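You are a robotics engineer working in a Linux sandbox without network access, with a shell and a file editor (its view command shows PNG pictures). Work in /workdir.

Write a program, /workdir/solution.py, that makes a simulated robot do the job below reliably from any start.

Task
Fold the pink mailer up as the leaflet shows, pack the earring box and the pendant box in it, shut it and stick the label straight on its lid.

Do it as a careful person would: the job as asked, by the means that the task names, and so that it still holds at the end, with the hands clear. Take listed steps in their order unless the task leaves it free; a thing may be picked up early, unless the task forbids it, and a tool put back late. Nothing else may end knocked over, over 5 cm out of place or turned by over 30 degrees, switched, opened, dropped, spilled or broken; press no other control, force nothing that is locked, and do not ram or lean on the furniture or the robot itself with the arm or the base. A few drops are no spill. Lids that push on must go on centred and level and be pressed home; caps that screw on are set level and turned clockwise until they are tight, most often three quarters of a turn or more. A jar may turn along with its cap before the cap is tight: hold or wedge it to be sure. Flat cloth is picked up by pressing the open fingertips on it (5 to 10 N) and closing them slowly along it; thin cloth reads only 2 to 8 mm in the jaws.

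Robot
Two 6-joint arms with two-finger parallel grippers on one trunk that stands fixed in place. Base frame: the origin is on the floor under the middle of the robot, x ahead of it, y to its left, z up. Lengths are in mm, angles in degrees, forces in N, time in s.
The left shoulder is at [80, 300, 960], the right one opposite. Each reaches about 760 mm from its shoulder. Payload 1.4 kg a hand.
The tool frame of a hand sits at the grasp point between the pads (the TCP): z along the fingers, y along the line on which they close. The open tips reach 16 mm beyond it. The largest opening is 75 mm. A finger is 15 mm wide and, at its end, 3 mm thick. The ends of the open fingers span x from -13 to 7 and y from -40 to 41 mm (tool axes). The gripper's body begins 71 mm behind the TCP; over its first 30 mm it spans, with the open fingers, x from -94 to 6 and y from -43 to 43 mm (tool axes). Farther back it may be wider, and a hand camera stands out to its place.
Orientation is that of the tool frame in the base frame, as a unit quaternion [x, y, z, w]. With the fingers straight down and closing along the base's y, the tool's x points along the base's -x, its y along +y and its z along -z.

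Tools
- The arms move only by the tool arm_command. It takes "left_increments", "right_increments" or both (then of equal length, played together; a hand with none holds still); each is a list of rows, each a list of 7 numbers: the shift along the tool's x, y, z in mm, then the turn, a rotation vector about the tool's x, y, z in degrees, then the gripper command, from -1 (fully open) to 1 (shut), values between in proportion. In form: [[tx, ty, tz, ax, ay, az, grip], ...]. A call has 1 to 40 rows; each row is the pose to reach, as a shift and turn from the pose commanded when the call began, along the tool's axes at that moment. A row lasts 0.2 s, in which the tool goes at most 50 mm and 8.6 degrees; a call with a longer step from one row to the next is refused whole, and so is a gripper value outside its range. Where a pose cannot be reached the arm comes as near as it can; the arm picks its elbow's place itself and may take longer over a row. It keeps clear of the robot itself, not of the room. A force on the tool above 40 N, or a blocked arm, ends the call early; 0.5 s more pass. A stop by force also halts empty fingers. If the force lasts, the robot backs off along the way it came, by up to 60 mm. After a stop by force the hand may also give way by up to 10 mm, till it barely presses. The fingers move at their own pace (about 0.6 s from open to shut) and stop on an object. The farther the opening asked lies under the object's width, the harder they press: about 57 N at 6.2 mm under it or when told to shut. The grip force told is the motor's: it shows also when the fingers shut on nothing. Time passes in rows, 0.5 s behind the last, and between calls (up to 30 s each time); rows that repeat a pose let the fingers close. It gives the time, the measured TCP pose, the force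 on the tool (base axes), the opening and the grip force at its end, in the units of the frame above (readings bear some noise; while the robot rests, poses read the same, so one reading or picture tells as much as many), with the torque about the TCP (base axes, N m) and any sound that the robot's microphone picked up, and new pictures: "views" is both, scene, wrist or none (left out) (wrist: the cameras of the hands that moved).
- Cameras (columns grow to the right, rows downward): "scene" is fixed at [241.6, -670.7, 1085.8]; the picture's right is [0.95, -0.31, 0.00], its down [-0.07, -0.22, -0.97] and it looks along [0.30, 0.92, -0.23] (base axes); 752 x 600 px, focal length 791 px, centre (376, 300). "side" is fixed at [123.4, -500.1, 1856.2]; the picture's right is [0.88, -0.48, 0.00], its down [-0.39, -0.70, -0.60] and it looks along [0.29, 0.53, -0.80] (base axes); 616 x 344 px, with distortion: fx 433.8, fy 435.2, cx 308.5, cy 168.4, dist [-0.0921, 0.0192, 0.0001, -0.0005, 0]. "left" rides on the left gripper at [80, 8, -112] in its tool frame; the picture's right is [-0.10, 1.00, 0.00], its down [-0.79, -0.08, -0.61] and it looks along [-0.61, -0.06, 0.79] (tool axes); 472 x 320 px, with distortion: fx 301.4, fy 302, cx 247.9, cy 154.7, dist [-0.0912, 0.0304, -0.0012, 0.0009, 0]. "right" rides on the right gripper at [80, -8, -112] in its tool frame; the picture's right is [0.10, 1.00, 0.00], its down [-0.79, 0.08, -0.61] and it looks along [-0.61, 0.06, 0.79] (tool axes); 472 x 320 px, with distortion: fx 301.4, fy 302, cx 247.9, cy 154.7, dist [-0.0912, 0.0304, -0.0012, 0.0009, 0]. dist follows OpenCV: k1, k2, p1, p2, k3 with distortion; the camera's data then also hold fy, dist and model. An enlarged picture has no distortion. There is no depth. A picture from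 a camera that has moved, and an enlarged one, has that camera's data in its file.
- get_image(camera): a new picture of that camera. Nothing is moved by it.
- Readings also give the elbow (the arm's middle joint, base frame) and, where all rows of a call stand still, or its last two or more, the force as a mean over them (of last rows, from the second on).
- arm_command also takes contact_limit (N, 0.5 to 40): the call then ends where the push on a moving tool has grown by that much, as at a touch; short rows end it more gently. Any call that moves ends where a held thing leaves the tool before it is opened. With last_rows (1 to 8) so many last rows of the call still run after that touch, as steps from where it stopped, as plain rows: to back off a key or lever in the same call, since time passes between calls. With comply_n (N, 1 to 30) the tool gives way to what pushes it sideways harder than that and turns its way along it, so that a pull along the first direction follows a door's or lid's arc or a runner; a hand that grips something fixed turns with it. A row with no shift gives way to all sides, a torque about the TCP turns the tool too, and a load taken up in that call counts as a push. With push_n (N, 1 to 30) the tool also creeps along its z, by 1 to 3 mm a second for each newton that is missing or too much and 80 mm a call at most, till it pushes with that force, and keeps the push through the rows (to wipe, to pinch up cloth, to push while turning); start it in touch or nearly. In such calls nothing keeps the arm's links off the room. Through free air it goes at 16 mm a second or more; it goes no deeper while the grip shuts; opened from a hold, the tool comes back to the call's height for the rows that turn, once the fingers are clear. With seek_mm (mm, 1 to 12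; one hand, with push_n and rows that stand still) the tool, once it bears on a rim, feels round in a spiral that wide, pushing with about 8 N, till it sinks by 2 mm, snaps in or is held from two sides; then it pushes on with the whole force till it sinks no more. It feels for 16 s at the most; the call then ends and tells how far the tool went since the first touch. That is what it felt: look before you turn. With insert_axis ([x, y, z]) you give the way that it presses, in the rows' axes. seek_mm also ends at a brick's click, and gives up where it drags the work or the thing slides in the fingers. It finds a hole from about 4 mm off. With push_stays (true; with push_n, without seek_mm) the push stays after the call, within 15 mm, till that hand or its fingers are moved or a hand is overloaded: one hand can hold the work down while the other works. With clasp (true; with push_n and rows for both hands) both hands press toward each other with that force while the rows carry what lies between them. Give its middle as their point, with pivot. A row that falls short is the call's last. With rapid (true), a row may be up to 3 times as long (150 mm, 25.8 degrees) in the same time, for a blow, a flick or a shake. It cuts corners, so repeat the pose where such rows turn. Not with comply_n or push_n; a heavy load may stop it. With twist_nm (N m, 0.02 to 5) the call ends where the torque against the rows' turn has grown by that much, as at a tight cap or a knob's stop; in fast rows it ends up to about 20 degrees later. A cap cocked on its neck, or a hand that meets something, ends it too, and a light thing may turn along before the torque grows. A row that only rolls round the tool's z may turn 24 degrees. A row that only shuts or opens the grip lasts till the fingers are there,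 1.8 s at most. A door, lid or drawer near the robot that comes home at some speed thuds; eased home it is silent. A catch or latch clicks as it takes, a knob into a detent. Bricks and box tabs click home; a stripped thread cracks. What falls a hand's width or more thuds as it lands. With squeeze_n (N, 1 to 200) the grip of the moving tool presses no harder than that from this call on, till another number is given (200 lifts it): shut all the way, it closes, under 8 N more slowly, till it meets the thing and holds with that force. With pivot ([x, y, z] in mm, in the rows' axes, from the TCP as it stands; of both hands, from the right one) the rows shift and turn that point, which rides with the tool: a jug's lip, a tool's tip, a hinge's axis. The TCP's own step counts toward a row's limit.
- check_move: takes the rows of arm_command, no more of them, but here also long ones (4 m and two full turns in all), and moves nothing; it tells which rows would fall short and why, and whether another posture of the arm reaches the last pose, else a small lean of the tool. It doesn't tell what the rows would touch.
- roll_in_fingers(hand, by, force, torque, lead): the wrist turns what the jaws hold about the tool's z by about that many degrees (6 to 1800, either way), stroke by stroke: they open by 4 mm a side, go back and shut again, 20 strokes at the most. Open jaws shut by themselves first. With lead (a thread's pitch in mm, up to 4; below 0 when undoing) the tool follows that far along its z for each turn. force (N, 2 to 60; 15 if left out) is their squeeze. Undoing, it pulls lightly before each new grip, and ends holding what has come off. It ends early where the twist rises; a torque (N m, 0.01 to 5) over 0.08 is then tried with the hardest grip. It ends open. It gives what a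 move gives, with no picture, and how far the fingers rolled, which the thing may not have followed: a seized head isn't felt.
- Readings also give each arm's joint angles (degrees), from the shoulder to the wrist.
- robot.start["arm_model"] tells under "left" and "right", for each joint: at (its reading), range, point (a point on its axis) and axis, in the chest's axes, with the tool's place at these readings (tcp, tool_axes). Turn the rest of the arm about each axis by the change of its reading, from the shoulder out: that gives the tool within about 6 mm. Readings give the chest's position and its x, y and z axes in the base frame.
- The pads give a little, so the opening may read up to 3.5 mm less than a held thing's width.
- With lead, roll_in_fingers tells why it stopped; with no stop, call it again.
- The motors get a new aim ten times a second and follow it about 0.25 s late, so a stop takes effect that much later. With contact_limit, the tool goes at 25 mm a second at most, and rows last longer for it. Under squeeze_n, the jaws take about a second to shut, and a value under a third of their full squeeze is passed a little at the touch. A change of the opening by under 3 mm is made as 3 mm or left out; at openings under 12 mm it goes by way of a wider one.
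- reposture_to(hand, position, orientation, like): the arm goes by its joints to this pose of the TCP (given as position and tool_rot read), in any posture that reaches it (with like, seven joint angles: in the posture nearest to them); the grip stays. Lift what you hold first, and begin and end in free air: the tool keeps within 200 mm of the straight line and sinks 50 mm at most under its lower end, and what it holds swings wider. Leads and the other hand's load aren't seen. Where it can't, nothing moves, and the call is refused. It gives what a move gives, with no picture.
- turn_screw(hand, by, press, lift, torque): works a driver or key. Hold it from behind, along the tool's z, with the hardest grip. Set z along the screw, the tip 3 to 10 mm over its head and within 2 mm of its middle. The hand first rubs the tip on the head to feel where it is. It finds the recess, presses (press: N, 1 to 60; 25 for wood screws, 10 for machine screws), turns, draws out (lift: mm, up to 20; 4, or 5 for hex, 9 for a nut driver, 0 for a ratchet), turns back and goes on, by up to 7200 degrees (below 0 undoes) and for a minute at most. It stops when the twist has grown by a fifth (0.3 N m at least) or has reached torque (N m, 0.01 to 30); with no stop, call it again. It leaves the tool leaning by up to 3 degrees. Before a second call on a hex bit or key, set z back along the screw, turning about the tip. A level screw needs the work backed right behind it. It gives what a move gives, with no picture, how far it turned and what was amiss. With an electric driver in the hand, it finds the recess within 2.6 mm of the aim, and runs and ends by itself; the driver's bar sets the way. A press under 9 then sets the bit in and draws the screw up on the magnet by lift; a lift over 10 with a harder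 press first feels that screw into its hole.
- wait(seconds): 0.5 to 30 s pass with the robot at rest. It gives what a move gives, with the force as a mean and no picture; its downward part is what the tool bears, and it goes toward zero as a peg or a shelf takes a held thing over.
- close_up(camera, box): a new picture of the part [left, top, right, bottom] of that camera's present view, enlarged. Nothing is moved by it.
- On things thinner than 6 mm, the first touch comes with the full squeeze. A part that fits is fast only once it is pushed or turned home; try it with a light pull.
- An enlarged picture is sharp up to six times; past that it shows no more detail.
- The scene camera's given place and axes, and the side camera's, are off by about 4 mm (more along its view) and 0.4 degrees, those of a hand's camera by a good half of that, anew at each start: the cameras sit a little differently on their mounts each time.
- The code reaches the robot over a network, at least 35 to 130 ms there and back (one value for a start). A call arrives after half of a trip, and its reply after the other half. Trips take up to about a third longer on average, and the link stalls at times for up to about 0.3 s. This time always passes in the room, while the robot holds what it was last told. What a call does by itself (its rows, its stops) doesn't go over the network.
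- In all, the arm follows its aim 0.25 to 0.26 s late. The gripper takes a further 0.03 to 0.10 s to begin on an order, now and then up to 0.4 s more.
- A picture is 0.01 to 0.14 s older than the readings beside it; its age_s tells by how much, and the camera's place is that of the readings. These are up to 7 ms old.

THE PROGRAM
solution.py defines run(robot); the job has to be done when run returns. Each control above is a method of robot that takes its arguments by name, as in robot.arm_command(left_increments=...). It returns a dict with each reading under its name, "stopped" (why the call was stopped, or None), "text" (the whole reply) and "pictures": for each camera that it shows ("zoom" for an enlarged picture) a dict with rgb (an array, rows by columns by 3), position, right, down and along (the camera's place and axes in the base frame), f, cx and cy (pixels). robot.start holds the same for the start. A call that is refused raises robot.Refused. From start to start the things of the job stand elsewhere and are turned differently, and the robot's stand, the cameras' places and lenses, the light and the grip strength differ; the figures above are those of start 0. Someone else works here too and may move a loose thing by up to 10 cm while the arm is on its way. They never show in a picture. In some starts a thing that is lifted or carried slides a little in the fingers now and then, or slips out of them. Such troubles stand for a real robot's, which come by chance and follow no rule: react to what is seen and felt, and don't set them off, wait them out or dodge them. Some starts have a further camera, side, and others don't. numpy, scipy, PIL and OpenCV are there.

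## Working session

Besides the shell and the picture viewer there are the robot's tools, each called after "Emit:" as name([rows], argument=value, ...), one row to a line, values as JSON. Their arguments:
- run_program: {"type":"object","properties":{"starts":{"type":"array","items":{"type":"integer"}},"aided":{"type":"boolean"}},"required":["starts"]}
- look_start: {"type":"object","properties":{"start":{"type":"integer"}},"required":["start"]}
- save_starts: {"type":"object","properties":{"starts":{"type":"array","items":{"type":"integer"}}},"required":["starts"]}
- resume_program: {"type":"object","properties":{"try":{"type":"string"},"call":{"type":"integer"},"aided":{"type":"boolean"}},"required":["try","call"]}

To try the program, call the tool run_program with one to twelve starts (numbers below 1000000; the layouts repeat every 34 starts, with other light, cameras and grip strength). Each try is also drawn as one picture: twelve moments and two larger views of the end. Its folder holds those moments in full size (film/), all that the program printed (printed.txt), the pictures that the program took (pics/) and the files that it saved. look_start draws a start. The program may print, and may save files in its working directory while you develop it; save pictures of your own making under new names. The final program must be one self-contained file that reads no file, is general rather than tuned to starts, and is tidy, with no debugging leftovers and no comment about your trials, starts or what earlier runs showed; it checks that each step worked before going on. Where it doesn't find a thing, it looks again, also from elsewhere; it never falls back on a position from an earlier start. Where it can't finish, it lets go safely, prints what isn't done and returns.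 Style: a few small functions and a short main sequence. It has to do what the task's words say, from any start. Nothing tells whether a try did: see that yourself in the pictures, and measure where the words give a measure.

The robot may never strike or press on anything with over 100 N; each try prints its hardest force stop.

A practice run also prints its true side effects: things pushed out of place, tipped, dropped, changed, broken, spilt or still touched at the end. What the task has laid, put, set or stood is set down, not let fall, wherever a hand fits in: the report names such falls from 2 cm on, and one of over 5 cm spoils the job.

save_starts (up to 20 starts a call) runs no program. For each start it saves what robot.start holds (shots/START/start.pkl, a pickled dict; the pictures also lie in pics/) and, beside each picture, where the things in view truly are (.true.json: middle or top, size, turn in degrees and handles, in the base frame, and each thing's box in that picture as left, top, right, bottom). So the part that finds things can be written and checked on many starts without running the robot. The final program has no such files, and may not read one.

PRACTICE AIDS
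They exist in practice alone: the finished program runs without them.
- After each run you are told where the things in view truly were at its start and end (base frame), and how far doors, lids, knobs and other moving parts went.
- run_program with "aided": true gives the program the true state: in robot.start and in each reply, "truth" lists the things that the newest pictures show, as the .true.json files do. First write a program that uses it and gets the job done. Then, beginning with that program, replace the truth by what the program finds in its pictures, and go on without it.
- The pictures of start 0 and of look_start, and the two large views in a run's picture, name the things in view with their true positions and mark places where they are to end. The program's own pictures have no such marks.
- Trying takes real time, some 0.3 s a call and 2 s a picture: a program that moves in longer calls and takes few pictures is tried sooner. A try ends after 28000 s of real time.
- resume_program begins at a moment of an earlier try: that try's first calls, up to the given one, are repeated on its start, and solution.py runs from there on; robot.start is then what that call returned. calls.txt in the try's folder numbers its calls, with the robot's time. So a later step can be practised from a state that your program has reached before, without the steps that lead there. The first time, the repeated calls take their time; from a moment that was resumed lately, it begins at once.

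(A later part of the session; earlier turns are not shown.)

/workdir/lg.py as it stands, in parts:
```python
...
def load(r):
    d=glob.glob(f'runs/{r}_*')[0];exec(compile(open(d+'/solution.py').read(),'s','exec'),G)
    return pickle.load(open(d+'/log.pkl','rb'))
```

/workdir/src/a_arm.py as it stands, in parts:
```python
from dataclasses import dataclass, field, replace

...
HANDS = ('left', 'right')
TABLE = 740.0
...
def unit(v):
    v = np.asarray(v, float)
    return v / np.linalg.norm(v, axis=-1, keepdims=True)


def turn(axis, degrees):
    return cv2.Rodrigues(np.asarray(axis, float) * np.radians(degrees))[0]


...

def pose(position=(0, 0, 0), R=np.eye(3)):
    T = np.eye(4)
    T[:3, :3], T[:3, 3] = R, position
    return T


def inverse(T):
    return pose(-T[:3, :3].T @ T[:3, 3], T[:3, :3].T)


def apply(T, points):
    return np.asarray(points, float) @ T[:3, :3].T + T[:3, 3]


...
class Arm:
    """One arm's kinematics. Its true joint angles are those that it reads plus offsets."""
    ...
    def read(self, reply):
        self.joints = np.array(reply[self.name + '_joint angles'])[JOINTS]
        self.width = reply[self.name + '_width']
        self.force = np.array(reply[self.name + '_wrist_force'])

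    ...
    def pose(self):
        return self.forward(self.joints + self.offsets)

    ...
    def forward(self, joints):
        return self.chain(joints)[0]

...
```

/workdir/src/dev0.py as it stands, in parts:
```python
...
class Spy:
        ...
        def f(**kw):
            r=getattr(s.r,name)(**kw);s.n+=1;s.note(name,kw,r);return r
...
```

Emit:
run_program(starts=[10,7,8,29,5,16,11,9], aided=true)

```text
start 10: the program ran to its end; ended at 41 s after 35 calls; force stops 0; side effects: none; picture: runs/070_start10/film.png
truly, at the start (base frame, mm): pink mailer middle [488.0, -50.0, 741.0], turned 144.0 degrees; earring box middle [450.0, 231.0, 749.0], turned 81.0 degrees; pink mailer inside top [485.0, -54.0, 742.0], turned 144.0 degrees; pendant box middle [584.0, 174.0, 749.0], turned -149.0 degrees; label middle [454.0, -340.0, 802.0], turned -111.0 degrees; pink mailer lid middle [394.0, -179.0, 741.0], turned to -0.0 degrees (shut 90.0, open 0.0); pink mailer tuck flap middle [350.0, -240.0, 741.0], turned to -0.0 degrees (shut 90.0, open 0.0); pink mailer right lid wing middle [318.0, -125.0, 741.0], turned to 0.0 degrees (shut 90.0, open 0.0); brass spacer bead middle [425.0, 540.0, 744.0], turned -90.0 degrees; pen finial middle [425.0, 450.0, 747.0], turned -90.0 degrees; pink mailer back wall middle [441.0, -115.0, 741.0], turned to -0.0 degrees (shut 90.0, open 0.0); pink mailer right back ear middle [360.0, -55.0, 741.0], turned to 0.0 degrees (shut 90.0, open 0.0); pink mailer left lid wing middle [470.0, -235.0, 741.0], turned to 0.0 degrees (shut 90.0, open 0.0); brass spacer bead middle [435.0, 380.0, 744.0], turned -90.0 degrees; label stand middle [456.0, -340.0, 771.0], turned -111.0 degrees; pink mailer left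 back ear middle [523.0, -173.0, 741.0], turned to 0.0 degrees (shut 90.0, open 0.0)
truly, at the end (base frame, mm): pink mailer middle [488.0, -50.0, 741.0], turned 144.0 degrees; earring box middle [450.0, 231.0, 749.0], turned 81.0 degrees; pink mailer inside top [485.0, -54.0, 742.0], turned 144.0 degrees; pendant box middle [584.0, 174.0, 749.0], turned -149.0 degrees; label middle [454.0, -340.0, 802.0], turned -111.0 degrees; pink mailer lid middle [394.0, -179.0, 741.0], turned to -0.0 degrees (shut 90.0, open 0.0); pink mailer right inner wall middle [348.0, 50.0, 741.0], turned to -0.0 degrees (shut 90.0, open 0.0); pink mailer tuck flap middle [350.0, -240.0, 741.0], turned to -0.0 degrees (shut 90.0, open 0.0); pink mailer right wall top middle [373.0, 33.0, 741.0], turned to -0.0 degrees (shut 90.0, open 0.0); pink mailer right lid wing middle [318.0, -125.0, 741.0], turned to 0.0 degrees (shut 90.0, open 0.0); pink mailer right front ear middle [452.0, 72.0, 741.0], turned to -0.0 degrees (shut 90.0, open 0.0); pink mailer right outer wall middle [399.0, 14.0, 741.0], turned to -0.0 degrees (shut 90.0, open 0.0); pink mailer back wall middle [441.0, -115.0, 741.0], turned to -0.0 degrees (shut 90.0, open 0.0); pink mailer left lid wing middle [470.0, -235.0, 741.0], turned to 0.0 degrees (shut 90.0, open 0.0); pink mailer right back ear middle [360.0, -55.0, 741.0], turned to 0.0 degrees (shut 90.0, open 0.0); pink mailer left back ear middle [523.0, -173.0, 741.0], turned to 0.0 degrees (shut 90.0, open 0.0)
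truly, parts that move: pink mailer lid turns from 90 (shut) to 0 (open) degrees: -0 at the start, -0 to -0 on the way, -0 at the end; pink mailer tuck flap turns from 90 (shut) to 0 (open) degrees: -0 at the start, -0 to -0 on the way, -0 at the end; pink mailer right lid wing turns from 90 (shut) to 0 (open) degrees: 0 at the start, 0 to 0 on the way, 0 at the end; pink mailer back wall turns from 90 (shut) to 0 (open) degrees: -0 at the start, -0 to -0 on the way, -0 at the end; pink mailer right back ear turns from 90 (shut) to 0 (open) degrees: 0 at the start, 0 to 0 on the way, 0 at the end; pink mailer left lid wing turns from 90 (shut) to 0 (open) degrees: 0 at the start, 0 to 0 on the way, 0 at the end; pink mailer left back ear turns from 90 (shut) to 0 (open) degrees: 0 at the start, 0 to 0 on the way, 0 at the end; pink mailer right front ear turns from 90 (shut) to 0 (open) degrees: -0 at the start, -0 to -0 on the way, -0 at the end

start 7: the program ran to its end; ended at 42 s after 35 calls; force stops 0; side effects: none; picture: runs/070_start7/film.png
truly, at the start (base frame, mm): pink mailer middle [464.0, -86.0, 741.0], turned 37.0 degrees; earring box middle [398.0, 223.0, 749.0], turned -177.0 degrees; pink mailer inside top [461.0, -83.0, 742.0], turned 37.0 degrees; pendant box middle [685.0, 240.0, 749.0], turned -10.0 degrees; label middle [545.0, -273.0, 802.0], turned -64.0 degrees; pink mailer tuck flap middle [321.0, 100.0, 741.0], turned to -0.0 degrees (shut 90.0, open 0.0); pink mailer left inner wall middle [327.0, -190.0, 741.0], turned to -0.0 degrees (shut 90.0, open 0.0); pink mailer left wall top middle [352.0, -172.0, 741.0], turned to -0.0 degrees (shut 90.0, open 0.0); pink mailer lid middle [367.0, 40.0, 741.0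], turned to -0.0 degrees (shut 90.0, open 0.0); pink mailer left outer wall middle [376.0, -153.0, 741.0], turned to -0.0 degrees (shut 90.0, open 0.0); pink mailer left back ear middle [336.0, -85.0, 741.0], turned to 0.0 degrees (shut 90.0, open 0.0); pink mailer right lid wing middle [441.0, 98.0, 741.0], turned to 0.0 degrees (shut 90.0, open 0.0); pink mailer left lid wing middle [292.0, -16.0, 741.0], turned to 0.0 degrees (shut 90.0, open 0.0); pink mailer left front ear middle [431.0, -209.0, 741.0], turned to -0.0 degrees (shut 90.0, open 0.0); pink mailer back wall middle [415.0, -22.0, 741.0], turned to -0.0 degrees (shut 90.0, open 0.0); pink mailer right back ear middle [496.0, 37.0, 741.0], turned to 0.0 degrees (shut 90.0, open 0.0)
truly, at the end (base frame, mm): pink mailer middle [464.0, -86.0, 741.0], turned 37.0 degrees; earring box middle [398.0, 223.0, 749.0], turned -177.0 degrees; pink mailer inside top [461.0, -83.0, 742.0], turned 37.0 degrees; pendant box middle [685.0, 240.0, 749.0], turned -10.0 degrees; label middle [545.0, -273.0, 802.0], turned -64.0 degrees; pink mailer left inner wall middle [327.0, -190.0, 741.0], turned to -0.0 degrees (shut 90.0, open 0.0); pink mailer left wall top middle [352.0, -172.0, 741.0], turned to -0.0 degrees (shut 90.0, open 0.0); pink mailer tuck flap middle [321.0, 100.0, 741.0], turned to -0.0 degrees (shut 90.0, open 0.0); pink mailer left outer wall middle [376.0, -153.0, 741.0], turned to -0.0 degrees (shut 90.0, open 0.0); pink mailer lid middle [367.0, 40.0, 741.0], turned to -0.0 degrees (shut 90.0, open 0.0); pink mailer left front ear middle [431.0, -209.0, 741.0], turned to -0.0 degrees (shut 90.0, open 0.0); pink mailer right lid wing middle [441.0, 98.0, 741.0], turned to 0.0 degrees (shut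 90.0, open 0.0); pink mailer left back ear middle [336.0, -85.0, 741.0], turned to 0.0 degrees (shut 90.0, open 0.0); pink mailer left lid wing middle [292.0, -16.0, 741.0], turned to 0.0 degrees (shut 90.0, open 0.0); pink mailer back wall middle [415.0, -22.0, 741.0], turned to -0.0 degrees (shut 90.0, open 0.0); pink mailer right back ear middle [496.0, 37.0, 741.0], turned to 0.0 degrees (shut 90.0, open 0.0)
truly, parts that move: pink mailer tuck flap turns from 90 (shut) to 0 (open) degrees: -0 at the start, -0 to -0 on the way, -0 at the end; pink mailer left inner wall turns from 90 (shut) to 0 (open) degrees: -0 at the start, -0 to -0 on the way, -0 at the end; pink mailer left wall top turns from 90 (shut) to 0 (open) degrees: -0 at the start, -0 to -0 on the way, -0 at the end; pink mailer lid turns from 90 (shut) to 0 (open) degrees: -0 at the start, -0 to -0 on the way, -0 at the end; pink mailer left outer wall turns from 90 (shut) to 0 (open) degrees: -0 at the start, -0 to -0 on the way, -0 at the end; pink mailer left back ear turns from 90 (shut) to 0 (open) degrees: 0 at the start, 0 to 0 on the way, 0 at the end; pink mailer right lid wing turns from 90 (shut) to 0 (open) degrees: 0 at the start, 0 to 0 on the way, 0 at the end; pink mailer left lid wing turns from 90 (shut) to 0 (open) degrees: 0 at the start, 0 to 0 on the way, 0 at the end

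start 8: the program ran to its end; ended at 41 s after 35 calls; force stops 0; side effects: none; picture: runs/070_start8/film.png
truly, at the start (base frame, mm): pink mailer middle [508.0, 132.0, 741.0], turned -155.0 degrees; earring box middle [479.0, 405.0, 749.0], turned 82.0 degrees; pink mailer inside top [509.0, 128.0, 742.0], turned -155.0 degrees; pendant box middle [368.0, 385.0, 749.0], turned -69.0 degrees; label middle [323.0, -62.0, 802.0], turned -106.0 degrees; label stand middle [325.0, -62.0, 771.0], turned -106.0 degrees; pink mailer right inner wall middle [353.0, 58.0, 741.0], turned to -0.0 degrees (shut 90.0, open 0.0); pink mailer right front ear middle [383.0, 160.0, 741.0], turned to -0.0 degrees (shut 90.0, open 0.0); pink mailer right wall top middle [380.0, 71.0, 741.0], turned to -0.0 degrees (shut 90.0, open 0.0); pink mailer right outer wall middle [408.0, 85.0, 741.0], turned to -0.0 degrees (shut 90.0, open 0.0); pink mailer front wall middle [473.0, 204.0, 741.0], turned to 0.0 degrees (shut 90.0, open 0.0); pink mailer right back ear middle [451.0, 18.0, 741.0], turned to 0.0 degrees (shut 90.0, open 0.0); daisy clay bead middle [385.0, 470.0, 748.0], turned -90.0 degrees; pink mailer right lid wing middle [492.0, -53.0, 741.0], turned to 0.0 degrees (shut 90.0, open 0.0); white clay bead middle [455.0, 470.0, 745.0], turned -90.0 degrees; pink mailer left front ear middle [565.0, 246.0, 741.0], turned to -0.0 degrees (shut 90.0, open 0.0)
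truly, at the end (base frame, mm): pink mailer middle [508.0, 132.0, 741.0], turned -155.0 degrees; earring box middle [479.0, 405.0, 749.0], turned 82.0 degrees; pink mailer inside top [509.0, 128.0, 742.0], turned -155.0 degrees; pendant box middle [368.0, 385.0, 749.0], turned -69.0 degrees; label middle [323.0, -62.0, 802.0], turned -106.0 degrees; label stand middle [325.0, -62.0, 771.0], turned -106.0 degrees; pink mailer right front ear middle [383.0, 160.0, 741.0], turned to -0.0 degrees (shut 90.0, open 0.0); pink mailer right back ear middle [451.0, 18.0, 741.0], turned to 0.0 degrees (shut 90.0, open 0.0); pink mailer right lid wing middle [492.0, -53.0, 741.0], turned to 0.0 degrees (shut 90.0, open 0.0); pink mailer front wall middle [473.0, 204.0, 741.0], turned to 0.0 degrees (shut 90.0, open 0.0); pink mailer right inner wall middle [353.0, 58.0, 741.0], turned to -0.0 degrees (shut 90.0, open 0.0); pink mailer right wall top middle [380.0, 71.0, 741.0], turned to -0.0 degrees (shut 90.0, open 0.0); pink mailer right outer wall middle [408.0, 85.0, 741.0], turned to -0.0 degrees (shut 90.0, open 0.0); pink mailer left front ear middle [565.0, 246.0, 741.0], turned to -0.0 degrees (shut 90.0, open 0.0); pink mailer back wall middle [542.0, 60.0, 741.0], turned to -0.0 degrees (shut 90.0, open 0.0); pink mailer lid middle [576.0, -11.0, 741.0], turned to -0.0 degrees (shut 90.0, open 0.0)
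truly, parts that move: pink mailer right inner wall turns from 90 (shut) to 0 (open) degrees: -0 at the start, -0 to -0 on the way, -0 at the end; pink mailer right front ear turns from 90 (shut) to 0 (open) degrees: -0 at the start, -0 to -0 on the way, -0 at the end; pink mailer right wall top turns from 90 (shut) to 0 (open) degrees: -0 at the start, -0 to -0 on the way, -0 at the end; pink mailer right outer wall turns from 90 (shut) to 0 (open) degrees: -0 at the start, -0 to -0 on the way, -0 at the end; pink mailer front wall turns from 90 (shut) to 0 (open) degrees: 0 at the start, 0 to 0 on the way, 0 at the end; pink mailer right back ear turns from 90 (shut) to 0 (open) degrees: 0 at the start, 0 to 0 on the way, 0 at the end; pink mailer right lid wing turns from 90 (shut) to 0 (open) degrees: 0 at the start, 0 to 0 on the way, 0 at the end; pink mailer left front ear turns from 90 (shut) to 0 (open) degrees: -0 at the start, -0 to -0 on the way, -0 at the end

start 29: the program ran to its end; ended at 44 s after 35 calls; force stops 0; side effects: none; picture: runs/070_start29/film.png
truly, at the start (base frame, mm): pink mailer middle [480.0, 143.0, 741.0], turned -84.0 degrees; earring box middle [500.0, 354.0, 751.0], turned -122.0 degrees; pink mailer inside top [484.0, 144.0, 742.0], turned -84.0 degrees; pendant box middle [628.0, 347.0, 749.0], turned -169.0 degrees; label middle [713.0, -234.0, 802.0], turned -120.0 degrees; pink mailer left front ear middle [391.0, 234.0, 741.0], turned to -0.0 degrees (shut 90.0, open 0.0); pink mailer right front ear middle [413.0, 34.0, 741.0], turned to -0.0 degrees (shut 90.0, open 0.0); pink mailer front wall middle [401.0, 134.0, 741.0], turned to -0.0 degrees (shut 90.0, open 0.0); pink mailer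 left wall top middle [464.0, 284.0, 741.0], turned to -0.0 degrees (shut 90.0, open 0.0); pink mailer left outer wall middle [467.0, 253.0, 741.0], turned to -0.0 degrees (shut 90.0, open 0.0); pink mailer left inner wall middle [460.0, 314.0, 741.0], turned to -0.0 degrees (shut 90.0, open 0.0); pink mailer right wall top middle [496.0, 3.0, 741.0], turned to 0.0 degrees (shut 90.0, open 0.0); pink mailer right inner wall middle [499.0, -28.0, 741.0], turned to 0.0 degrees (shut 90.0, open 0.0); pink mailer right outer wall middle [492.0, 34.0, 741.0], turned to -0.0 degrees (shut 90.0, open 0.0); pink mailer left back ear middle [546.0, 252.0, 741.0], turned to 0.0 degrees (shut 90.0, open 0.0); daisy clay bead middle [535.0, 420.0, 748.0], turned -90.0 degrees
truly, at the end (base frame, mm): pink mailer middle [480.0, 143.0, 741.0], turned -84.0 degrees; earring box middle [500.0, 354.0, 751.0], turned -122.0 degrees; pink mailer inside top [484.0, 144.0, 742.0], turned -84.0 degrees; pendant box middle [628.0, 347.0, 749.0], turned -169.0 degrees; label middle [713.0, -234.0, 802.0], turned -120.0 degrees; pink mailer left front ear middle [391.0, 234.0, 741.0], turned to -0.0 degrees (shut 90.0, open 0.0); pink mailer right front ear middle [413.0, 34.0, 741.0], turned to -0.0 degrees (shut 90.0, open 0.0); pink mailer left outer wall middle [467.0, 253.0, 741.0], turned to -0.0 degrees (shut 90.0, open 0.0); pink mailer left wall top middle [464.0, 284.0, 741.0], turned to -0.0 degrees (shut 90.0, open 0.0); pink mailer front wall middle [401.0, 134.0, 741.0], turned to -0.0 degrees (shut 90.0, open 0.0); pink mailer right inner wall middle [499.0, -28.0, 741.0], turned to 0.0 degrees (shut 90.0, open 0.0); pink mailer left inner wall middle [460.0, 314.0, 741.0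], turned to -0.0 degrees (shut 90.0, open 0.0); pink mailer right wall top middle [496.0, 3.0, 741.0], turned to 0.0 degrees (shut 90.0, open 0.0); pink mailer right outer wall middle [492.0, 34.0, 741.0], turned to -0.0 degrees (shut 90.0, open 0.0); pink mailer left back ear middle [546.0, 252.0, 741.0], turned to 0.0 degrees (shut 90.0, open 0.0); pink mailer back wall middle [559.0, 152.0, 741.0], turned to 0.0 degrees (shut 90.0, open 0.0)
truly, parts that move: pink mailer left front ear turns from 90 (shut) to 0 (open) degrees: -0 at the start, -0 to -0 on the way, -0 at the end; pink mailer right front ear turns from 90 (shut) to 0 (open) degrees: -0 at the start, -0 to -0 on the way, -0 at the end; pink mailer front wall turns from 90 (shut) to 0 (open) degrees: -0 at the start, -0 to -0 on the way, -0 at the end; pink mailer left wall top turns from 90 (shut) to 0 (open) degrees: -0 at the start, -0 to -0 on the way, -0 at the end; pink mailer left outer wall turns from 90 (shut) to 0 (open) degrees: -0 at the start, -0 to -0 on the way, -0 at the end; pink mailer left inner wall turns from 90 (shut) to 0 (open) degrees: -0 at the start, -0 to -0 on the way, -0 at the end; pink mailer right wall top turns from 90 (shut) to 0 (open) degrees: 0 at the start, 0 to 0 on the way, 0 at the end; pink mailer right inner wall turns from 90 (shut) to 0 (open) degrees: 0 at the start, 0 to 0 on the way, 0 at the end

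start 5: the program ran to its end; ended at 41 s after 35 calls; force stops 0; side effects: none; picture: runs/070_start5/film.png
truly, at the start (base frame, mm): pink mailer middle [402.0, 154.0, 741.0], turned -75.0 degrees; earring box middle [607.0, 253.0, 751.0], turned -101.0 degrees; pink mailer inside top [406.0, 155.0, 742.0], turned -75.0 degrees; pendant box middle [456.0, 399.0, 749.0], turned -119.0 degrees; label middle [558.0, -187.0, 802.0], turned -103.0 degrees; pink mailer right front ear middle [352.0, 37.0, 741.0], turned to -0.0 degrees (shut 90.0, open 0.0); pink mailer front wall middle [325.0, 134.0, 741.0], turned to -0.0 degrees (shut 90.0, open 0.0); pink mailer right wall top middle [438.0, 18.0, 741.0], turned to -0.0 degrees (shut 90.0, open 0.0); pink mailer right outer wall middle [430.0, 48.0, 741.0], turned to -0.0 degrees (shut 90.0, open 0.0); pink mailer right inner wall middle [446.0, -12.0, 741.0], turned to -0.0 degrees (shut 90.0, open 0.0); pink mailer left front ear middle [300.0, 231.0, 741.0], turned to -0.0 degrees (shut 90.0, open 0.0); pink mailer left wall top middle [365.0, 291.0, 741.0], turned to 0.0 degrees (shut 90.0, open 0.0); pink mailer left inner wall middle [357.0, 321.0, 741.0], turned to 0.0 degrees (shut 90.0, open 0.0); pink mailer left outer wall middle [373.0, 261.0, 741.0], turned to -0.0 degrees (shut 90.0, open 0.0); pink mailer right back ear middle [503.0, 77.0, 741.0], turned to 0.0 degrees (shut 90.0, open 0.0); pink mailer left back ear middle [451.0, 272.0, 741.0], turned to 0.0 degrees (shut 90.0, open 0.0)
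truly, at the end (base frame, mm): pink mailer middle [402.0, 154.0, 741.0], turned -75.0 degrees; earring box middle [607.0, 253.0, 751.0], turned -101.0 degrees; pink mailer inside top [406.0, 155.0, 742.0], turned -75.0 degrees; pendant box middle [456.0, 399.0, 749.0], turned -119.0 degrees; label middle [558.0, -187.0, 802.0], turned -103.0 degrees; pink mailer left outer wall middle [373.0, 261.0, 741.0], turned to -0.0 degrees (shut 90.0, open 0.0); pink mailer left wall top middle [365.0, 291.0, 741.0], turned to 0.0 degrees (shut 90.0, open 0.0); pink mailer left front ear middle [300.0, 231.0, 741.0], turned to -0.0 degrees (shut 90.0, open 0.0); pink mailer right front ear middle [352.0, 37.0, 741.0], turned to -0.0 degrees (shut 90.0, open 0.0); pink mailer right inner wall middle [446.0, -12.0, 741.0], turned to -0.0 degrees (shut 90.0, open 0.0); pink mailer left inner wall middle [357.0, 321.0, 741.0], turned to 0.0 degrees (shut 90.0, open 0.0); pink mailer right wall top middle [438.0, 18.0, 741.0], turned to -0.0 degrees (shut 90.0, open 0.0); pink mailer left back ear middle [451.0, 272.0, 741.0], turned to 0.0 degrees (shut 90.0, open 0.0); pink mailer right outer wall middle [430.0, 48.0, 741.0], turned to -0.0 degrees (shut 90.0, open 0.0); pink mailer front wall middle [325.0, 134.0, 741.0], turned to -0.0 degrees (shut 90.0, open 0.0); pink mailer back wall middle [479.0, 175.0, 741.0], turned to -0.0 degrees (shut 90.0, open 0.0)
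truly, parts that move: pink mailer right front ear turns from 90 (shut) to 0 (open) degrees: -0 at the start, -0 to -0 on the way, -0 at the end; pink mailer front wall turns from 90 (shut) to 0 (open) degrees: -0 at the start, -0 to -0 on the way, -0 at the end; pink mailer right wall top turns from 90 (shut) to 0 (open) degrees: -0 at the start, -0 to -0 on the way, -0 at the end; pink mailer right outer wall turns from 90 (shut) to 0 (open) degrees: -0 at the start, -0 to -0 on the way, -0 at the end; pink mailer right inner wall turns from 90 (shut) to 0 (open) degrees: -0 at the start, -0 to -0 on the way, -0 at the end; pink mailer left front ear turns from 90 (shut) to 0 (open) degrees: -0 at the start, -0 to -0 on the way, -0 at the end; pink mailer left wall top turns from 90 (shut) to 0 (open) degrees: 0 at the start, 0 to 0 on the way, 0 at the end; pink mailer left inner wall turns from 90 (shut) to 0 (open) degrees: 0 at the start, 0 to 0 on the way, 0 at the end

start 16: the program ran to its end; ended at 39 s after 35 calls; force stops 0; side effects: none; picture: runs/070_start16/film.png
truly, at the start (base frame, mm): pink mailer middle [325.0, -59.0, 741.0], turned -91.0 degrees; earring box middle [264.0, 232.0, 749.0], turned -43.0 degrees; pink mailer inside top [329.0, -59.0, 742.0], turned -91.0 degrees; pendant box middle [484.0, 196.0, 749.0], turned -83.0 degrees; label middle [462.0, -241.0, 802.0], turned -122.0 degrees; pink mailer left inner wall middle [328.0, 113.0, 741.0], turned to -0.0 degrees (shut 90.0, open 0.0); pink mailer right outer wall middle [324.0, -169.0, 741.0], turned to -0.0 degrees (shut 90.0, open 0.0); pink mailer left wall top middle [327.0, 82.0, 741.0], turned to -0.0 degrees (shut 90.0, open 0.0); pink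 mailer right back ear middle [402.0, -161.0, 741.0], turned to 0.0 degrees (shut 90.0, open 0.0); pink mailer right wall top middle [323.0, -200.0, 741.0], turned to -0.0 degrees (shut 90.0, open 0.0); pink mailer left outer wall middle [327.0, 51.0, 741.0], turned to -0.0 degrees (shut 90.0, open 0.0); pink mailer right inner wall middle [323.0, -231.0, 741.0], turned to -0.0 degrees (shut 90.0, open 0.0); label stand middle [463.0, -242.0, 771.0], turned -122.0 degrees; pink mailer left front ear middle [248.0, 43.0, 741.0], turned to -0.0 degrees (shut 90.0, open 0.0); pink mailer right front ear middle [246.0, -158.0, 741.0], turned to -0.0 degrees (shut 90.0, open 0.0); pink mailer back wall middle [405.0, -60.0, 741.0], turned to -0.0 degrees (shut 90.0, open 0.0)
truly, at the end (base frame, mm): pink mailer middle [325.0, -59.0, 741.0], turned -91.0 degrees; earring box middle [264.0, 232.0, 749.0], turned -43.0 degrees; pink mailer inside top [329.0, -59.0, 742.0], turned -91.0 degrees; pendant box middle [484.0, 196.0, 749.0], turned -83.0 degrees; label middle [462.0, -241.0, 802.0], turned -122.0 degrees; pink mailer right wall top middle [323.0, -200.0, 741.0], turned to -0.0 degrees (shut 90.0, open 0.0); pink mailer right outer wall middle [324.0, -169.0, 741.0], turned to -0.0 degrees (shut 90.0, open 0.0); pink mailer right inner wall middle [323.0, -231.0, 741.0], turned to -0.0 degrees (shut 90.0, open 0.0); pink mailer left wall top middle [327.0, 82.0, 741.0], turned to -0.0 degrees (shut 90.0, open 0.0); pink mailer left inner wall middle [328.0, 113.0, 741.0], turned to -0.0 degrees (shut 90.0, open 0.0); pink mailer left outer wall middle [327.0, 51.0, 741.0], turned to -0.0 degrees (shut 90.0, open 0.0); pink mailer right front ear middle [246.0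, -158.0, 741.0], turned to -0.0 degrees (shut 90.0, open 0.0); pink mailer left front ear middle [248.0, 43.0, 741.0], turned to -0.0 degrees (shut 90.0, open 0.0); pink mailer right back ear middle [402.0, -161.0, 741.0], turned to 0.0 degrees (shut 90.0, open 0.0); pink mailer left back ear middle [405.0, 40.0, 741.0], turned to 0.0 degrees (shut 90.0, open 0.0); pink mailer front wall middle [246.0, -58.0, 741.0], turned to 0.0 degrees (shut 90.0, open 0.0)
truly, parts that move: pink mailer left inner wall turns from 90 (shut) to 0 (open) degrees: -0 at the start, -0 to -0 on the way, -0 at the end; pink mailer right outer wall turns from 90 (shut) to 0 (open) degrees: -0 at the start, -0 to -0 on the way, -0 at the end; pink mailer left wall top turns from 90 (shut) to 0 (open) degrees: -0 at the start, -0 to -0 on the way, -0 at the end; pink mailer right back ear turns from 90 (shut) to 0 (open) degrees: 0 at the start, 0 to 0 on the way, 0 at the end; pink mailer right wall top turns from 90 (shut) to 0 (open) degrees: -0 at the start, -0 to -0 on the way, -0 at the end; pink mailer left outer wall turns from 90 (shut) to 0 (open) degrees: -0 at the start, -0 to -0 on the way, -0 at the end; pink mailer right inner wall turns from 90 (shut) to 0 (open) degrees: -0 at the start, -0 to -0 on the way, -0 at the end; pink mailer left front ear turns from 90 (shut) to 0 (open) degrees: -0 at the start, -0 to -0 on the way, -0 at the end

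start 11: the program ran to its end; ended at 40 s after 35 calls; force stops 0; side effects: none; picture: runs/070_start11/film.png
truly, at the start (base frame, mm): pink mailer middle [320.0, 170.0, 741.0], turned -108.0 degrees; earring box middle [328.0, 339.0, 751.0], turned 101.0 degrees; pink mailer inside top [324.0, 169.0, 742.0], turned -108.0 degrees; pendant box middle [524.0, 206.0, 751.0], turned 105.0 degrees; label middle [464.0, -223.0, 802.0], turned -109.0 degrees; pink mailer right inner wall middle [268.0, 6.0, 741.0], turned to -0.0 degrees (shut 90.0, open 0.0); pink mailer right wall top middle [277.0, 36.0, 741.0], turned to -0.0 degrees (shut 90.0, open 0.0); pink mailer right outer wall middle [287.0, 65.0, 741.0], turned to -0.0 degrees (shut 90.0, open 0.0); pink mailer right back ear middle [364.0, 51.0, 741.0], turned to 0.0 degrees (shut 90.0, open 0.0); pink mailer right front ear middle [215.0, 98.0, 741.0], turned to -0.0 degrees (shut 90.0, open 0.0); pink mailer left front ear middle [276.0, 290.0, 741.0], turned to -0.0 degrees (shut 90.0, open 0.0); pink mailer left outer wall middle [353.0, 275.0, 741.0], turned to -0.0 degrees (shut 90.0, open 0.0); pink mailer left wall top middle [363.0, 305.0, 741.0], turned to -0.0 degrees (shut 90.0, open 0.0); pink mailer front wall middle [244.0, 194.0, 741.0], turned to 0.0 degrees (shut 90.0, open 0.0); pink mailer left inner wall middle [372.0, 334.0, 741.0], turned to -0.0 degrees (shut 90.0, open 0.0); pink mailer right lid wing middle [444.0, 32.0, 741.0], turned to 0.0 degrees (shut 90.0, open 0.0)
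truly, at the end (base frame, mm): pink mailer middle [320.0, 170.0, 741.0], turned -108.0 degrees; earring box middle [328.0, 339.0, 751.0], turned 101.0 degrees; pink mailer inside top [324.0, 169.0, 742.0], turned -108.0 degrees; pendant box middle [524.0, 206.0, 751.0], turned 105.0 degrees; label middle [464.0, -223.0, 802.0], turned -109.0 degrees; pink mailer left front ear middle [276.0, 290.0, 741.0], turned to -0.0 degrees (shut 90.0, open 0.0); pink mailer right inner wall middle [268.0, 6.0, 741.0], turned to -0.0 degrees (shut 90.0, open 0.0); pink mailer left outer wall middle [353.0, 275.0, 741.0], turned to -0.0 degrees (shut 90.0, open 0.0); pink mailer front wall middle [244.0, 194.0, 741.0], turned to 0.0 degrees (shut 90.0, open 0.0); pink mailer right wall top middle [277.0, 36.0, 741.0], turned to -0.0 degrees (shut 90.0, open 0.0); pink mailer left wall top middle [363.0, 305.0, 741.0], turned to -0.0 degrees (shut 90.0, open 0.0); pink mailer right outer wall middle [287.0, 65.0, 741.0], turned to -0.0 degrees (shut 90.0, open 0.0); pink mailer right back ear middle [364.0, 51.0, 741.0], turned to 0.0 degrees (shut 90.0, open 0.0); pink mailer left inner wall middle [372.0, 334.0, 741.0], turned to -0.0 degrees (shut 90.0, open 0.0); pink mailer left back ear middle [425.0, 242.0, 741.0], turned to 0.0 degrees (shut 90.0, open 0.0); pink mailer back wall middle [396.0, 146.0, 741.0], turned to -0.0 degrees (shut 90.0, open 0.0)
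truly, parts that move: pink mailer right inner wall turns from 90 (shut) to 0 (open) degrees: -0 at the start, -0 to -0 on the way, -0 at the end; pink mailer right wall top turns from 90 (shut) to 0 (open) degrees: -0 at the start, -0 to -0 on the way, -0 at the end; pink mailer right outer wall turns from 90 (shut) to 0 (open) degrees: -0 at the start, -0 to -0 on the way, -0 at the end; pink mailer right back ear turns from 90 (shut) to 0 (open) degrees: 0 at the start, 0 to 0 on the way, 0 at the end; pink mailer right front ear turns from 90 (shut) to 0 (open) degrees: -0 at the start, -0 to -0 on the way, -0 at the end; pink mailer left front ear turns from 90 (shut) to 0 (open) degrees: -0 at the start, -0 to -0 on the way, -0 at the end; pink mailer left outer wall turns from 90 (shut) to 0 (open) degrees: -0 at the start, -0 to -0 on the way, -0 at the end; pink mailer left wall top turns from 90 (shut) to 0 (open) degrees: -0 at the start, -0 to -0 on the way, -0 at the end

start 9: the program ran to its end; ended at 39 s after 35 calls; force stops 0; side effects: none; picture: runs/070_start9/film.png
truly, at the start (base frame, mm): pink mailer middle [398.0, 17.0, 741.0], turned -76.0 degrees; earring box middle [448.0, 272.0, 749.0], turned 8.0 degrees; pink mailer inside top [402.0, 18.0, 742.0], turned -76.0 degrees; pendant box middle [369.0, 354.0, 749.0], turned 118.0 degrees; label middle [578.0, -217.0, 802.0], turned -81.0 degrees; black clay slug middle [435.0, -420.0, 747.0], turned -90.0 degrees; white clay slug middle [435.0, -485.0, 747.0], turned -90.0 degrees; pink mailer left inner wall middle [355.0, 183.0, 741.0], turned to -0.0 degrees (shut 90.0, open 0.0); pink mailer left front ear middle [297.0, 95.0, 741.0], turned to -0.0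 degrees (shut 90.0, open 0.0); pink mailer left wall top middle [363.0, 154.0, 741.0], turned to -0.0 degrees (shut 90.0, open 0.0); pink mailer left outer wall middle [370.0, 124.0, 741.0], turned to -0.0 degrees (shut 90.0, open 0.0); purple clay slug middle [505.0, -425.0, 747.0], turned -90.0 degrees; pink clay slug middle [505.0, -490.0, 747.0], turned -90.0 degrees; pink mailer left back ear middle [449.0, 134.0, 741.0], turned to 0.0 degrees (shut 90.0, open 0.0); pink mailer front wall middle [321.0, -3.0, 741.0], turned to 0.0 degrees (shut 90.0, open 0.0); daisy clay bead middle [435.0, 370.0, 748.0], turned -90.0 degrees
truly, at the end (base frame, mm): pink mailer middle [398.0, 17.0, 741.0], turned -76.0 degrees; earring box middle [448.0, 272.0, 749.0], turned 8.0 degrees; pink mailer inside top [402.0, 18.0, 742.0], turned -76.0 degrees; pendant box middle [369.0, 354.0, 749.0], turned 118.0 degrees; label middle [578.0, -217.0, 802.0], turned -81.0 degrees; pink mailer right front ear middle [347.0, -100.0, 741.0], turned to -0.0 degrees (shut 90.0, open 0.0); pink mailer left wall top middle [363.0, 154.0, 741.0], turned to -0.0 degrees (shut 90.0, open 0.0); pink mailer left inner wall middle [355.0, 183.0, 741.0], turned to -0.0 degrees (shut 90.0, open 0.0); pink mailer left outer wall middle [370.0, 124.0, 741.0], turned to -0.0 degrees (shut 90.0, open 0.0); pink mailer right outer wall middle [426.0, -89.0, 741.0], turned to -0.0 degrees (shut 90.0, open 0.0); pink mailer right wall top middle [433.0, -120.0, 741.0], turned to -0.0 degrees (shut 90.0, open 0.0); pink mailer right inner wall middle [441.0, -149.0, 741.0], turned to -0.0 degrees (shut 90.0, open 0.0); pink mailer left front ear middle [297.0, 95.0, 741.0], turned to -0.0 degrees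 (shut 90.0, open 0.0); pink mailer left back ear middle [449.0, 134.0, 741.0], turned to 0.0 degrees (shut 90.0, open 0.0); pink mailer front wall middle [321.0, -3.0, 741.0], turned to 0.0 degrees (shut 90.0, open 0.0); pink mailer right back ear middle [499.0, -61.0, 741.0], turned to 0.0 degrees (shut 90.0, open 0.0)
truly, parts that move: pink mailer left inner wall turns from 90 (shut) to 0 (open) degrees: -0 at the start, -0 to -0 on the way, -0 at the end; pink mailer left front ear turns from 90 (shut) to 0 (open) degrees: -0 at the start, -0 to -0 on the way, -0 at the end; pink mailer left wall top turns from 90 (shut) to 0 (open) degrees: -0 at the start, -0 to -0 on the way, -0 at the end; pink mailer left outer wall turns from 90 (shut) to 0 (open) degrees: -0 at the start, -0 to -0 on the way, -0 at the end; pink mailer left back ear turns from 90 (shut) to 0 (open) degrees: 0 at the start, 0 to 0 on the way, 0 at the end; pink mailer front wall turns from 90 (shut) to 0 (open) degrees: 0 at the start, 0 to 0 on the way, 0 at the end; pink mailer right inner wall turns from 90 (shut) to 0 (open) degrees: -0 at the start, -0 to -0 on the way, -0 at the end; pink mailer right wall top turns from 90 (shut) to 0 (open) degrees: -0 at the start, -0 to -0 on the way, -0 at the end
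```

```bash
cd /workdir && cat > src/b_see.py <<'E'


def lying(x, y, yaw, height=0):
    return pose((x, y, TABLE + height), turn(Z, yaw))


def place_of(frame):
    return np.array([*frame[:2, 3], np.degrees(np.arctan2(frame[1, 0], frame[0, 0]))])


def nudge(change):
    return pose(change[:3], turn(change[3:], 1))


def mirrored(half):
    return half + [(-u, v) for u, v in reversed(half)]


def cut_blank():
    """The panels by name: the panel each hangs on, the direction and distance of its crease, and its corners when flat."""
    panels = {'floor': (None, Y, 0, mirrored([(80.8, -51), (80.8, 51)])),
              'front': ('floor', -Y, 51, mirrored([(78.4, -108.3), (78.4, -51)])),
              'back': ('floor', Y, 51, mirrored([(78.4, 51), (78.4, 109.4)])),
              'lid': ('back', Y, 109.4, mirrored([(72.5, 109.4), (72.5, 209)])),
              'tuck': ('lid', Y, 209, mirrored([(68.8, 209), (68.8, 246), (62, 258), (50, 263)]))}
    ear = [(78.4, 51), (121, 51), (125.5, 57), (125.5, 92), (100, 107), (78.4, 108)]
    for side in (1, -1):
        for name, parent, corners in (
                ('wall', 'floor', [(80.8, -51.8), (138.8, -51.8), (138.8, 51.8), (80.8, 51.8)]),
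                ('rim', ('wall', side), [(138.8, -49), (143.6, -49), (143.6, 49), (138.8, 49)]),
                ('lining', ('rim', side), [(143.6, -48.8), (201.5, -46), (201.5, 46), (143.6, 48.8)]),
                ('front ear', 'front', [(u, -v) for u, v in ear]),
                ('back ear', 'back', ear),
                ('wing', 'lid', [(72.5, 110), (90, 116), (108, 134), (122.6, 154.5), (122.6, 187.5), (72.5, 204)])):
            panels[name, side] = parent, side * X, corners[0][0], [(side * u, v) for u, v in corners]
    return panels


PANELS = cut_blank()


def folded(angles):
    """The panels' corners in the mailer's frame, with its creases at these angles."""
    frames, faces = {None: pose(0.75 * Z)}, []
    for name, (parent, out, distance, corners) in PANELS.items():
        frames[name] = frames[parent] @ pose(distance * out, turn(np.cross(out, Z), angles.get(name, 0))) @ pose(-distance * out)
        faces.append(apply(frames[name], np.c_[corners, np.zeros(len(corners))]))
    return faces


def rim_points(faces, step):
    return np.vstack([np.linspace(a, b, int(np.linalg.norm(b - a) / step) + 1, endpoint=False)
                      for face in faces for a, b in zip(face, np.roll(face, -1, 0))])


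def signed_distance(mask):
    return np.where(mask, 0.5 - ndimage.distance_transform_edt(mask), ndimage.distance_transform_edt(~mask) - 0.5)


def sample(image, pixels):
    return ndimage.map_coordinates(image, np.moveaxis(pixels, -1, 0)[::-1], order=1, mode='nearest', output=float)


def painted(shape, polygons):
    image = np.zeros(shape, np.uint8)
    for polygon in polygons:
        cv2.fillConvexPoly(image, cv2.convexHull(np.int32(np.clip(polygon, -9000, 9000) * 16)), 1, shift=4)
    return image > 0


BLANK_MAP = ndimage.gaussian_filter(signed_distance(painted((1600, 1600), [2 * f[:, :2] + 800 for f in folded({})])), 1) / 2


def off_blank(frame, points):
    """How far points lie outside the flat blank."""
    return sample(BLANK_MAP, 2 * apply(inverse(frame), points)[..., :2] + 800)


def grown(mask, pixels):
    return cv2.dilate(np.uint8(mask), cv2.getStructuringElement(cv2.MORPH_ELLIPSE, (2 * pixels + 1,) * 2)) > 0


def border(mask, least):
    """The pixels round the patches of a mask that have at least this area, moved out to its very edge."""
    contours = cv2.findContours(np.uint8(mask), cv2.RETR_EXTERNAL, cv2.CHAIN_APPROX_NONE)[0]
    pixels = np.vstack([np.zeros((0, 2), int)] + [c[:, 0] for c in contours if cv2.contourArea(c) > least])
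    pixels = pixels[((pixels > 1) & (pixels < np.subtract(mask.shape[::-1], 2))).all(1)]
    inward = np.stack([cv2.Sobel(np.float32(mask), -1, *axis, ksize=5)[pixels[:, 1], pixels[:, 0]] for axis in ((1, 0), (0, 1))], -1)
    return pixels - 0.5 * unit(inward + 1e-6)


def thinned(points, most):
    return points[::len(points) // most + 1]


@dataclass(eq=False)
class Camera:
    """A camera, the arm that it rides on, how far it sits from its given place and how it shows the table's grey."""
    name: str
    arm: Arm = None
    error: np.ndarray = field(default_factory=lambda: np.zeros(6))
    grey: np.ndarray = None


class View:
    """One picture and the geometry of its camera."""

    def __init__(self, camera, picture):
        self.camera = camera
        self.rgb = cv2.GaussianBlur(np.float32(picture['rgb']), (0, 0), 0.8)
        self.shape = self.rgb.shape[:2]
        self.lens = np.array([[picture['f'], 0, picture['cx']], [0, picture.get('fy', picture['f']), picture['cy']], [0, 0, 1]])
        self.distortion = np.array(picture.get('dist', np.zeros(5)), float)
        self.given = pose(picture['position'], Rotation.from_matrix(np.transpose([picture[k] for k in ('right', 'down', 'along')])).as_matrix())
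        self.joints = camera.arm and camera.arm.joints
        self.locate()

    def locate(self):
        arm = self.camera.arm
        self.place = self.given @ nudge(self.camera.error)
        if arm:
            self.place = arm.forward(self.joints + arm.offsets) @ inverse(arm.forward(self.joints)) @ self.place

    def pixels(self, points):
        x, y, z = np.moveaxis(apply(inverse(self.place), points), -1, 0)
        x, y = x / np.maximum(z, 5), y / np.maximum(z, 5)
        k1, k2, p1, p2, _ = self.distortion
        r = np.minimum(x * x + y * y, 1.5)
        stretch = 1 + k1 * r + k2 * r * r + 2 * p1 * np.clip(y, -1, 1) + 2 * p2 * np.clip(x, -1, 1)
        return np.stack([x * stretch + p2 * r, y * stretch + p1 * r], -1) * self.lens.diagonal()[:2] + self.lens[:2, 2]

    def rays(self, pixels):
        return np.c_[cv2.undistortPoints(pixels[:, None].astype(float), self.lens, self.distortion)[:, 0], np.ones(len(pixels))]

    def ground(self, rays, height):
        rays = rays @ self.place[:3, :3].T
        return self.place[:3, 3] + rays * ((TABLE + height - self.place[2, 3]) / np.minimum(rays[:, 2:], -0.01))

    def at(self, image, points):
        """What an image of this view holds at a grid of points; 0 outside the picture."""
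        return cv2.remap(np.float32(image), np.float32(self.pixels(points)), None, cv2.INTER_LINEAR)

    @cached_property
    def tones(self):
        return np.moveaxis(self.rgb / self.camera.grey, -1, 0)

    @cached_property
    def pink(self):
        r, g, b = self.tones
        return (r - g > 0.05 + 0.1 * g) & (b > 0.88 * g) & (b - g < 0.55 * (r - g))

    @cached_property
    def purple(self):
        r, g, b = self.tones
        return (b - g > 0.05 + 0.2 * g) & (r > g) & (b > r)

    @cached_property
    def dark(self):
        return (self.tones.max(0) < 0.55) & ~self.pink & ~self.purple

    @cached_property
    def plain(self):
        smooth = cv2.GaussianBlur(np.log(self.rgb + 10), (0, 0), 1)
        return cv2.morphologyEx(smooth, cv2.MORPH_GRADIENT, np.ones((5, 5))).max(-1) < 0.12


CELL = 5
GRID = np.stack(np.meshgrid(np.arange(0, 950, CELL), np.arange(-650, 650, CELL), TABLE, indexing='ij'), -1)[:, :, 0]


def learn_grey(camera, views):
    colours = np.vstack([view.at(view.rgb, GRID[80:125, 60:210]).reshape(-1, 3) for view in views if view.camera is camera])
    colours = colours[np.ptp(colours, axis=1) < 0.17 * colours.max(1)]
    camera.grey = np.median(colours[colours[:, 1] > 0.65 * np.percentile(colours[:, 1], 85)], axis=0)


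def share(views, shows, height=0):
    """For each cell at this height over the table, in what share of the views that see it a mask is set."""
    points = GRID + height * Z
    return (sum(view.at(shows(view), points) for view in views)
            / (sum(view.at(shows(view) | ~grown(view.dark, 4), points) for view in views) + 0.3))


def best_match(evidence, pattern, reach, yaws):
    """The place, and its score, at which a pattern (a function of points in a thing's frame) best fits a map of evidence."""
    steps = np.arange(-reach, reach + 1, CELL)
    points = np.stack(np.meshgrid(steps, steps, 0, indexing='ij'), -1)[:, :, 0]
    kernels = [np.float32(pattern(points @ turn(Z, yaw))) for yaw in yaws]
    scores = np.array([cv2.filter2D(np.float32(evidence), -1, k / k.clip(0).sum(), borderType=cv2.BORDER_CONSTANT) for k in kernels])
    k, i, j = np.unravel_index(scores.argmax(), scores.shape)
    return lying(*GRID[i, j, :2], yaws[k]), scores.max()


def spot_blank(views):
    def pattern(points):
        off = off_blank(np.eye(4), points)
        return 2.0 * (off < 0) - (off < 40)
    return best_match(share(views, lambda view: view.pink), pattern, 320, range(0, 360, 6))


def calibrate(views, blank):
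    """Fits the joints' offsets, the cameras' errors and the blank's place to the blank's outline in all views."""
    edges = {}
    for view in views:
        pixels = border(view.pink, 1500)
        pixels = pixels[sample(grown(~grown(~view.dark & ~view.purple, 2), 7), pixels) == 0]
        if len(pixels) > 50:
            edges[view] = view.rays(thinned(pixels, 150))
    cameras = list(dict.fromkeys(view.camera for view in views))
    arms = [camera.arm for camera in cameras if camera.arm]
    spread = np.array([[3] * 6] * len(arms) + [np.repeat((1.5, 0.2) if camera.arm else (4, 0.4), 3) for camera in cameras])

    def misses(x):
        rows = x[3:].reshape(-1, 6) * spread
        for arm, row in zip(arms, rows):
            arm.offsets = row
        for camera, row in zip(cameras, rows[len(arms):]):
            camera.error = row
        for view in views:
            view.locate()
        return off_blank(lying(*x[:3]), np.vstack([view.ground(rays, 1.2) for view, rays in edges.items()]))
    x = np.r_[place_of(blank), np.zeros(spread.size)]
    for scale in (15, 4, 1):
        x = least_squares(lambda x: np.r_[softened(misses(x), scale), 2 * x[3:]], x, method='lm', max_nfev=12 * len(x), ftol=1e-4).x
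    return lying(*x[:3]), np.median(abs(misses(x)))


def softened(misses, scale):
    """Misses whose squares grow ever more slowly beyond scale."""
    return np.sign(misses) * scale * np.sqrt(np.log1p((misses / scale) ** 2))
E
sed -i 's/^from dataclasses import dataclass, field, replace/from dataclasses import dataclass, field, replace\nfrom functools import cached_property/' src/a_arm.py
cat > t1.py <<'E'
import sys,pickle,glob,time
exec(open('src/a_arm.py').read()+open('src/b_see.py').read())
np.set_printoptions(precision=2,suppress=True,linewidth=200)
def loadrun(d):
    L=pickle.load(open(d+'/log.pkl','rb'));arms={h:Arm(h,L[0]) for h in HANDS};cams={n:Camera(n,arms.get(n)) for n in('left','right','scene')};views=[];T={}
    for l in L:
        for t in l.get('truth',[]): T.setdefault(t['name'],t)
        if 'left_joint angles' in l:
            for a in arms.values(): a.read(l)
        views+=[View(cams[n],p) for n,p in l.get('pictures',{}).items() if n in cams]
    return arms,cams,views,T
if __name__=='__main__':
  for d in sorted(glob.glob('runs/070_*')):
    arms,cams,views,T=loadrun(d);t=time.time()
    for c in cams.values(): learn_grey(c,views)
    M,sc=spot_blank(views);t1=time.time();M2,e=calibrate(views,M);m=T['pink mailer'];tr=np.r_[m['centre'][:2],m['yaw']]
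    print(d[9:],round(sc,2),place_of(M)-tr,place_of(M2)-tr,round(e,2),'%.1f %.1f'%(t1-t,time.time()-t1));print('   ',*[a.offsets for a in arms.values()],*[c.error.round(1) for c in cams.values()][:2])
    pickle.dump(([a.offsets for a in arms.values()],[(c.error,c.grey) for c in cams.values()],M2),open(d+'/cal.pkl','wb'))
E
python t1.py
```

```text
start10 0.79 [-3. -5.  0.] [-12.92   5.84   0.76] 1.07 0.6 5.1
    [-0.4  -0.47  2.54  0.81  0.6   0.54] [ 0.35  0.24 -0.1   1.66 -0.89 -0.08] [ 1.5  1.4 -3.1 -0.3 -0.  -0.1] [ 1.9 -2.5  1.4 -0.  -0.2 -0.3]
start11 0.8 [-5.  0. -0.] [-9.8  -0.37  0.8 ] 1.38 0.6 2.3
    [-0.49 -0.69  1.17  0.97 -0.27  3.86] [ 0.9  -0.49  1.47 -0.63  1.74  2.37] [-0.8 -2.2 -4.   0.   0.2  0.1] [ 1.8  0.1  3.2  0.1  0.  -0. ]
start16 0.75 [0. 4. 1.] [-12.92 -14.24  -2.23] 1.16 0.6 2.2
    [ 2.59  0.1   0.08 -1.76 -0.67  0.76] [-2.    0.17  0.61  4.05  2.38 -0.54] [-0.8 -1.1 -4.5 -0.1  0.1  0.1] [ 0.5 -1.7 -3.2 -0.3 -0.  -0. ]
start29 0.78 [-15.  12.  -0.] [ 5.4  -6.35 -0.81] 0.92 0.6 2.6
    [ 1.19 -0.43  0.58 -3.2   0.2  -1.01] [-0.87  0.87  0.07  0.25  0.49  2.17] [-3.3  2.7 -2.7 -0.4  0.   0.2] [-3.  -0.   0.5 -0.3  0.1  0.2]
start5 0.77 [ 3. -4.  3.] [-12.62  -0.76  -0.59] 0.98 0.6 3.2
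    [ 0.78 -0.32  1.03  0.62  0.86 -0.09] [ 0.29  0.67  0.37  2.4   0.79 -3.78] [ 0.8  1.  -4.  -0.4 -0.  -0.1] [-0.   1.5 -5.4 -0.   0.3  0.2]
start7 0.78 [-4.  6. -1.] [-10.14  -3.49  -0.14] 0.94 0.6 3.4
    [ 1.12 -0.2   1.4  -1.08  1.55 -0.03] [ 0.02 -0.59  0.98  1.51  1.64  3.12] [ 1.4 -1.1  0.4 -0.2 -0.2 -0.2] [ 0.1 -1.3 -2.3 -0.  -0.   0. ]
start8 0.74 [-3.  3. -1.] [  1.39 -13.96  -1.17] 1.3 0.6 2.7
    [ 1.39 -0.39  1.31 -4.15 -0.33  5.47] [-1.97  0.54  0.49  0.61 -0.81 -0.67] [ 1.6  2.7 -7.6 -0.6  0.1 -0.1] [-3.9 -0.4 -1.1 -0.5  0.1  0.3]
start9 0.82 [-8. 18. -2.] [ 0.27 -8.41 -0.26] 0.99 0.6 2.5
    [ 1.18 -0.2   0.42 -2.83  0.4  -0.88] [-0.45 -0.07  0.88 -0.34  1.59 -3.17] [-3.4  0.5 -6.4 -0.5 -0.1  0.1] [-1.2  1.4 -2.9 -0.4  0.1  0.1]
```

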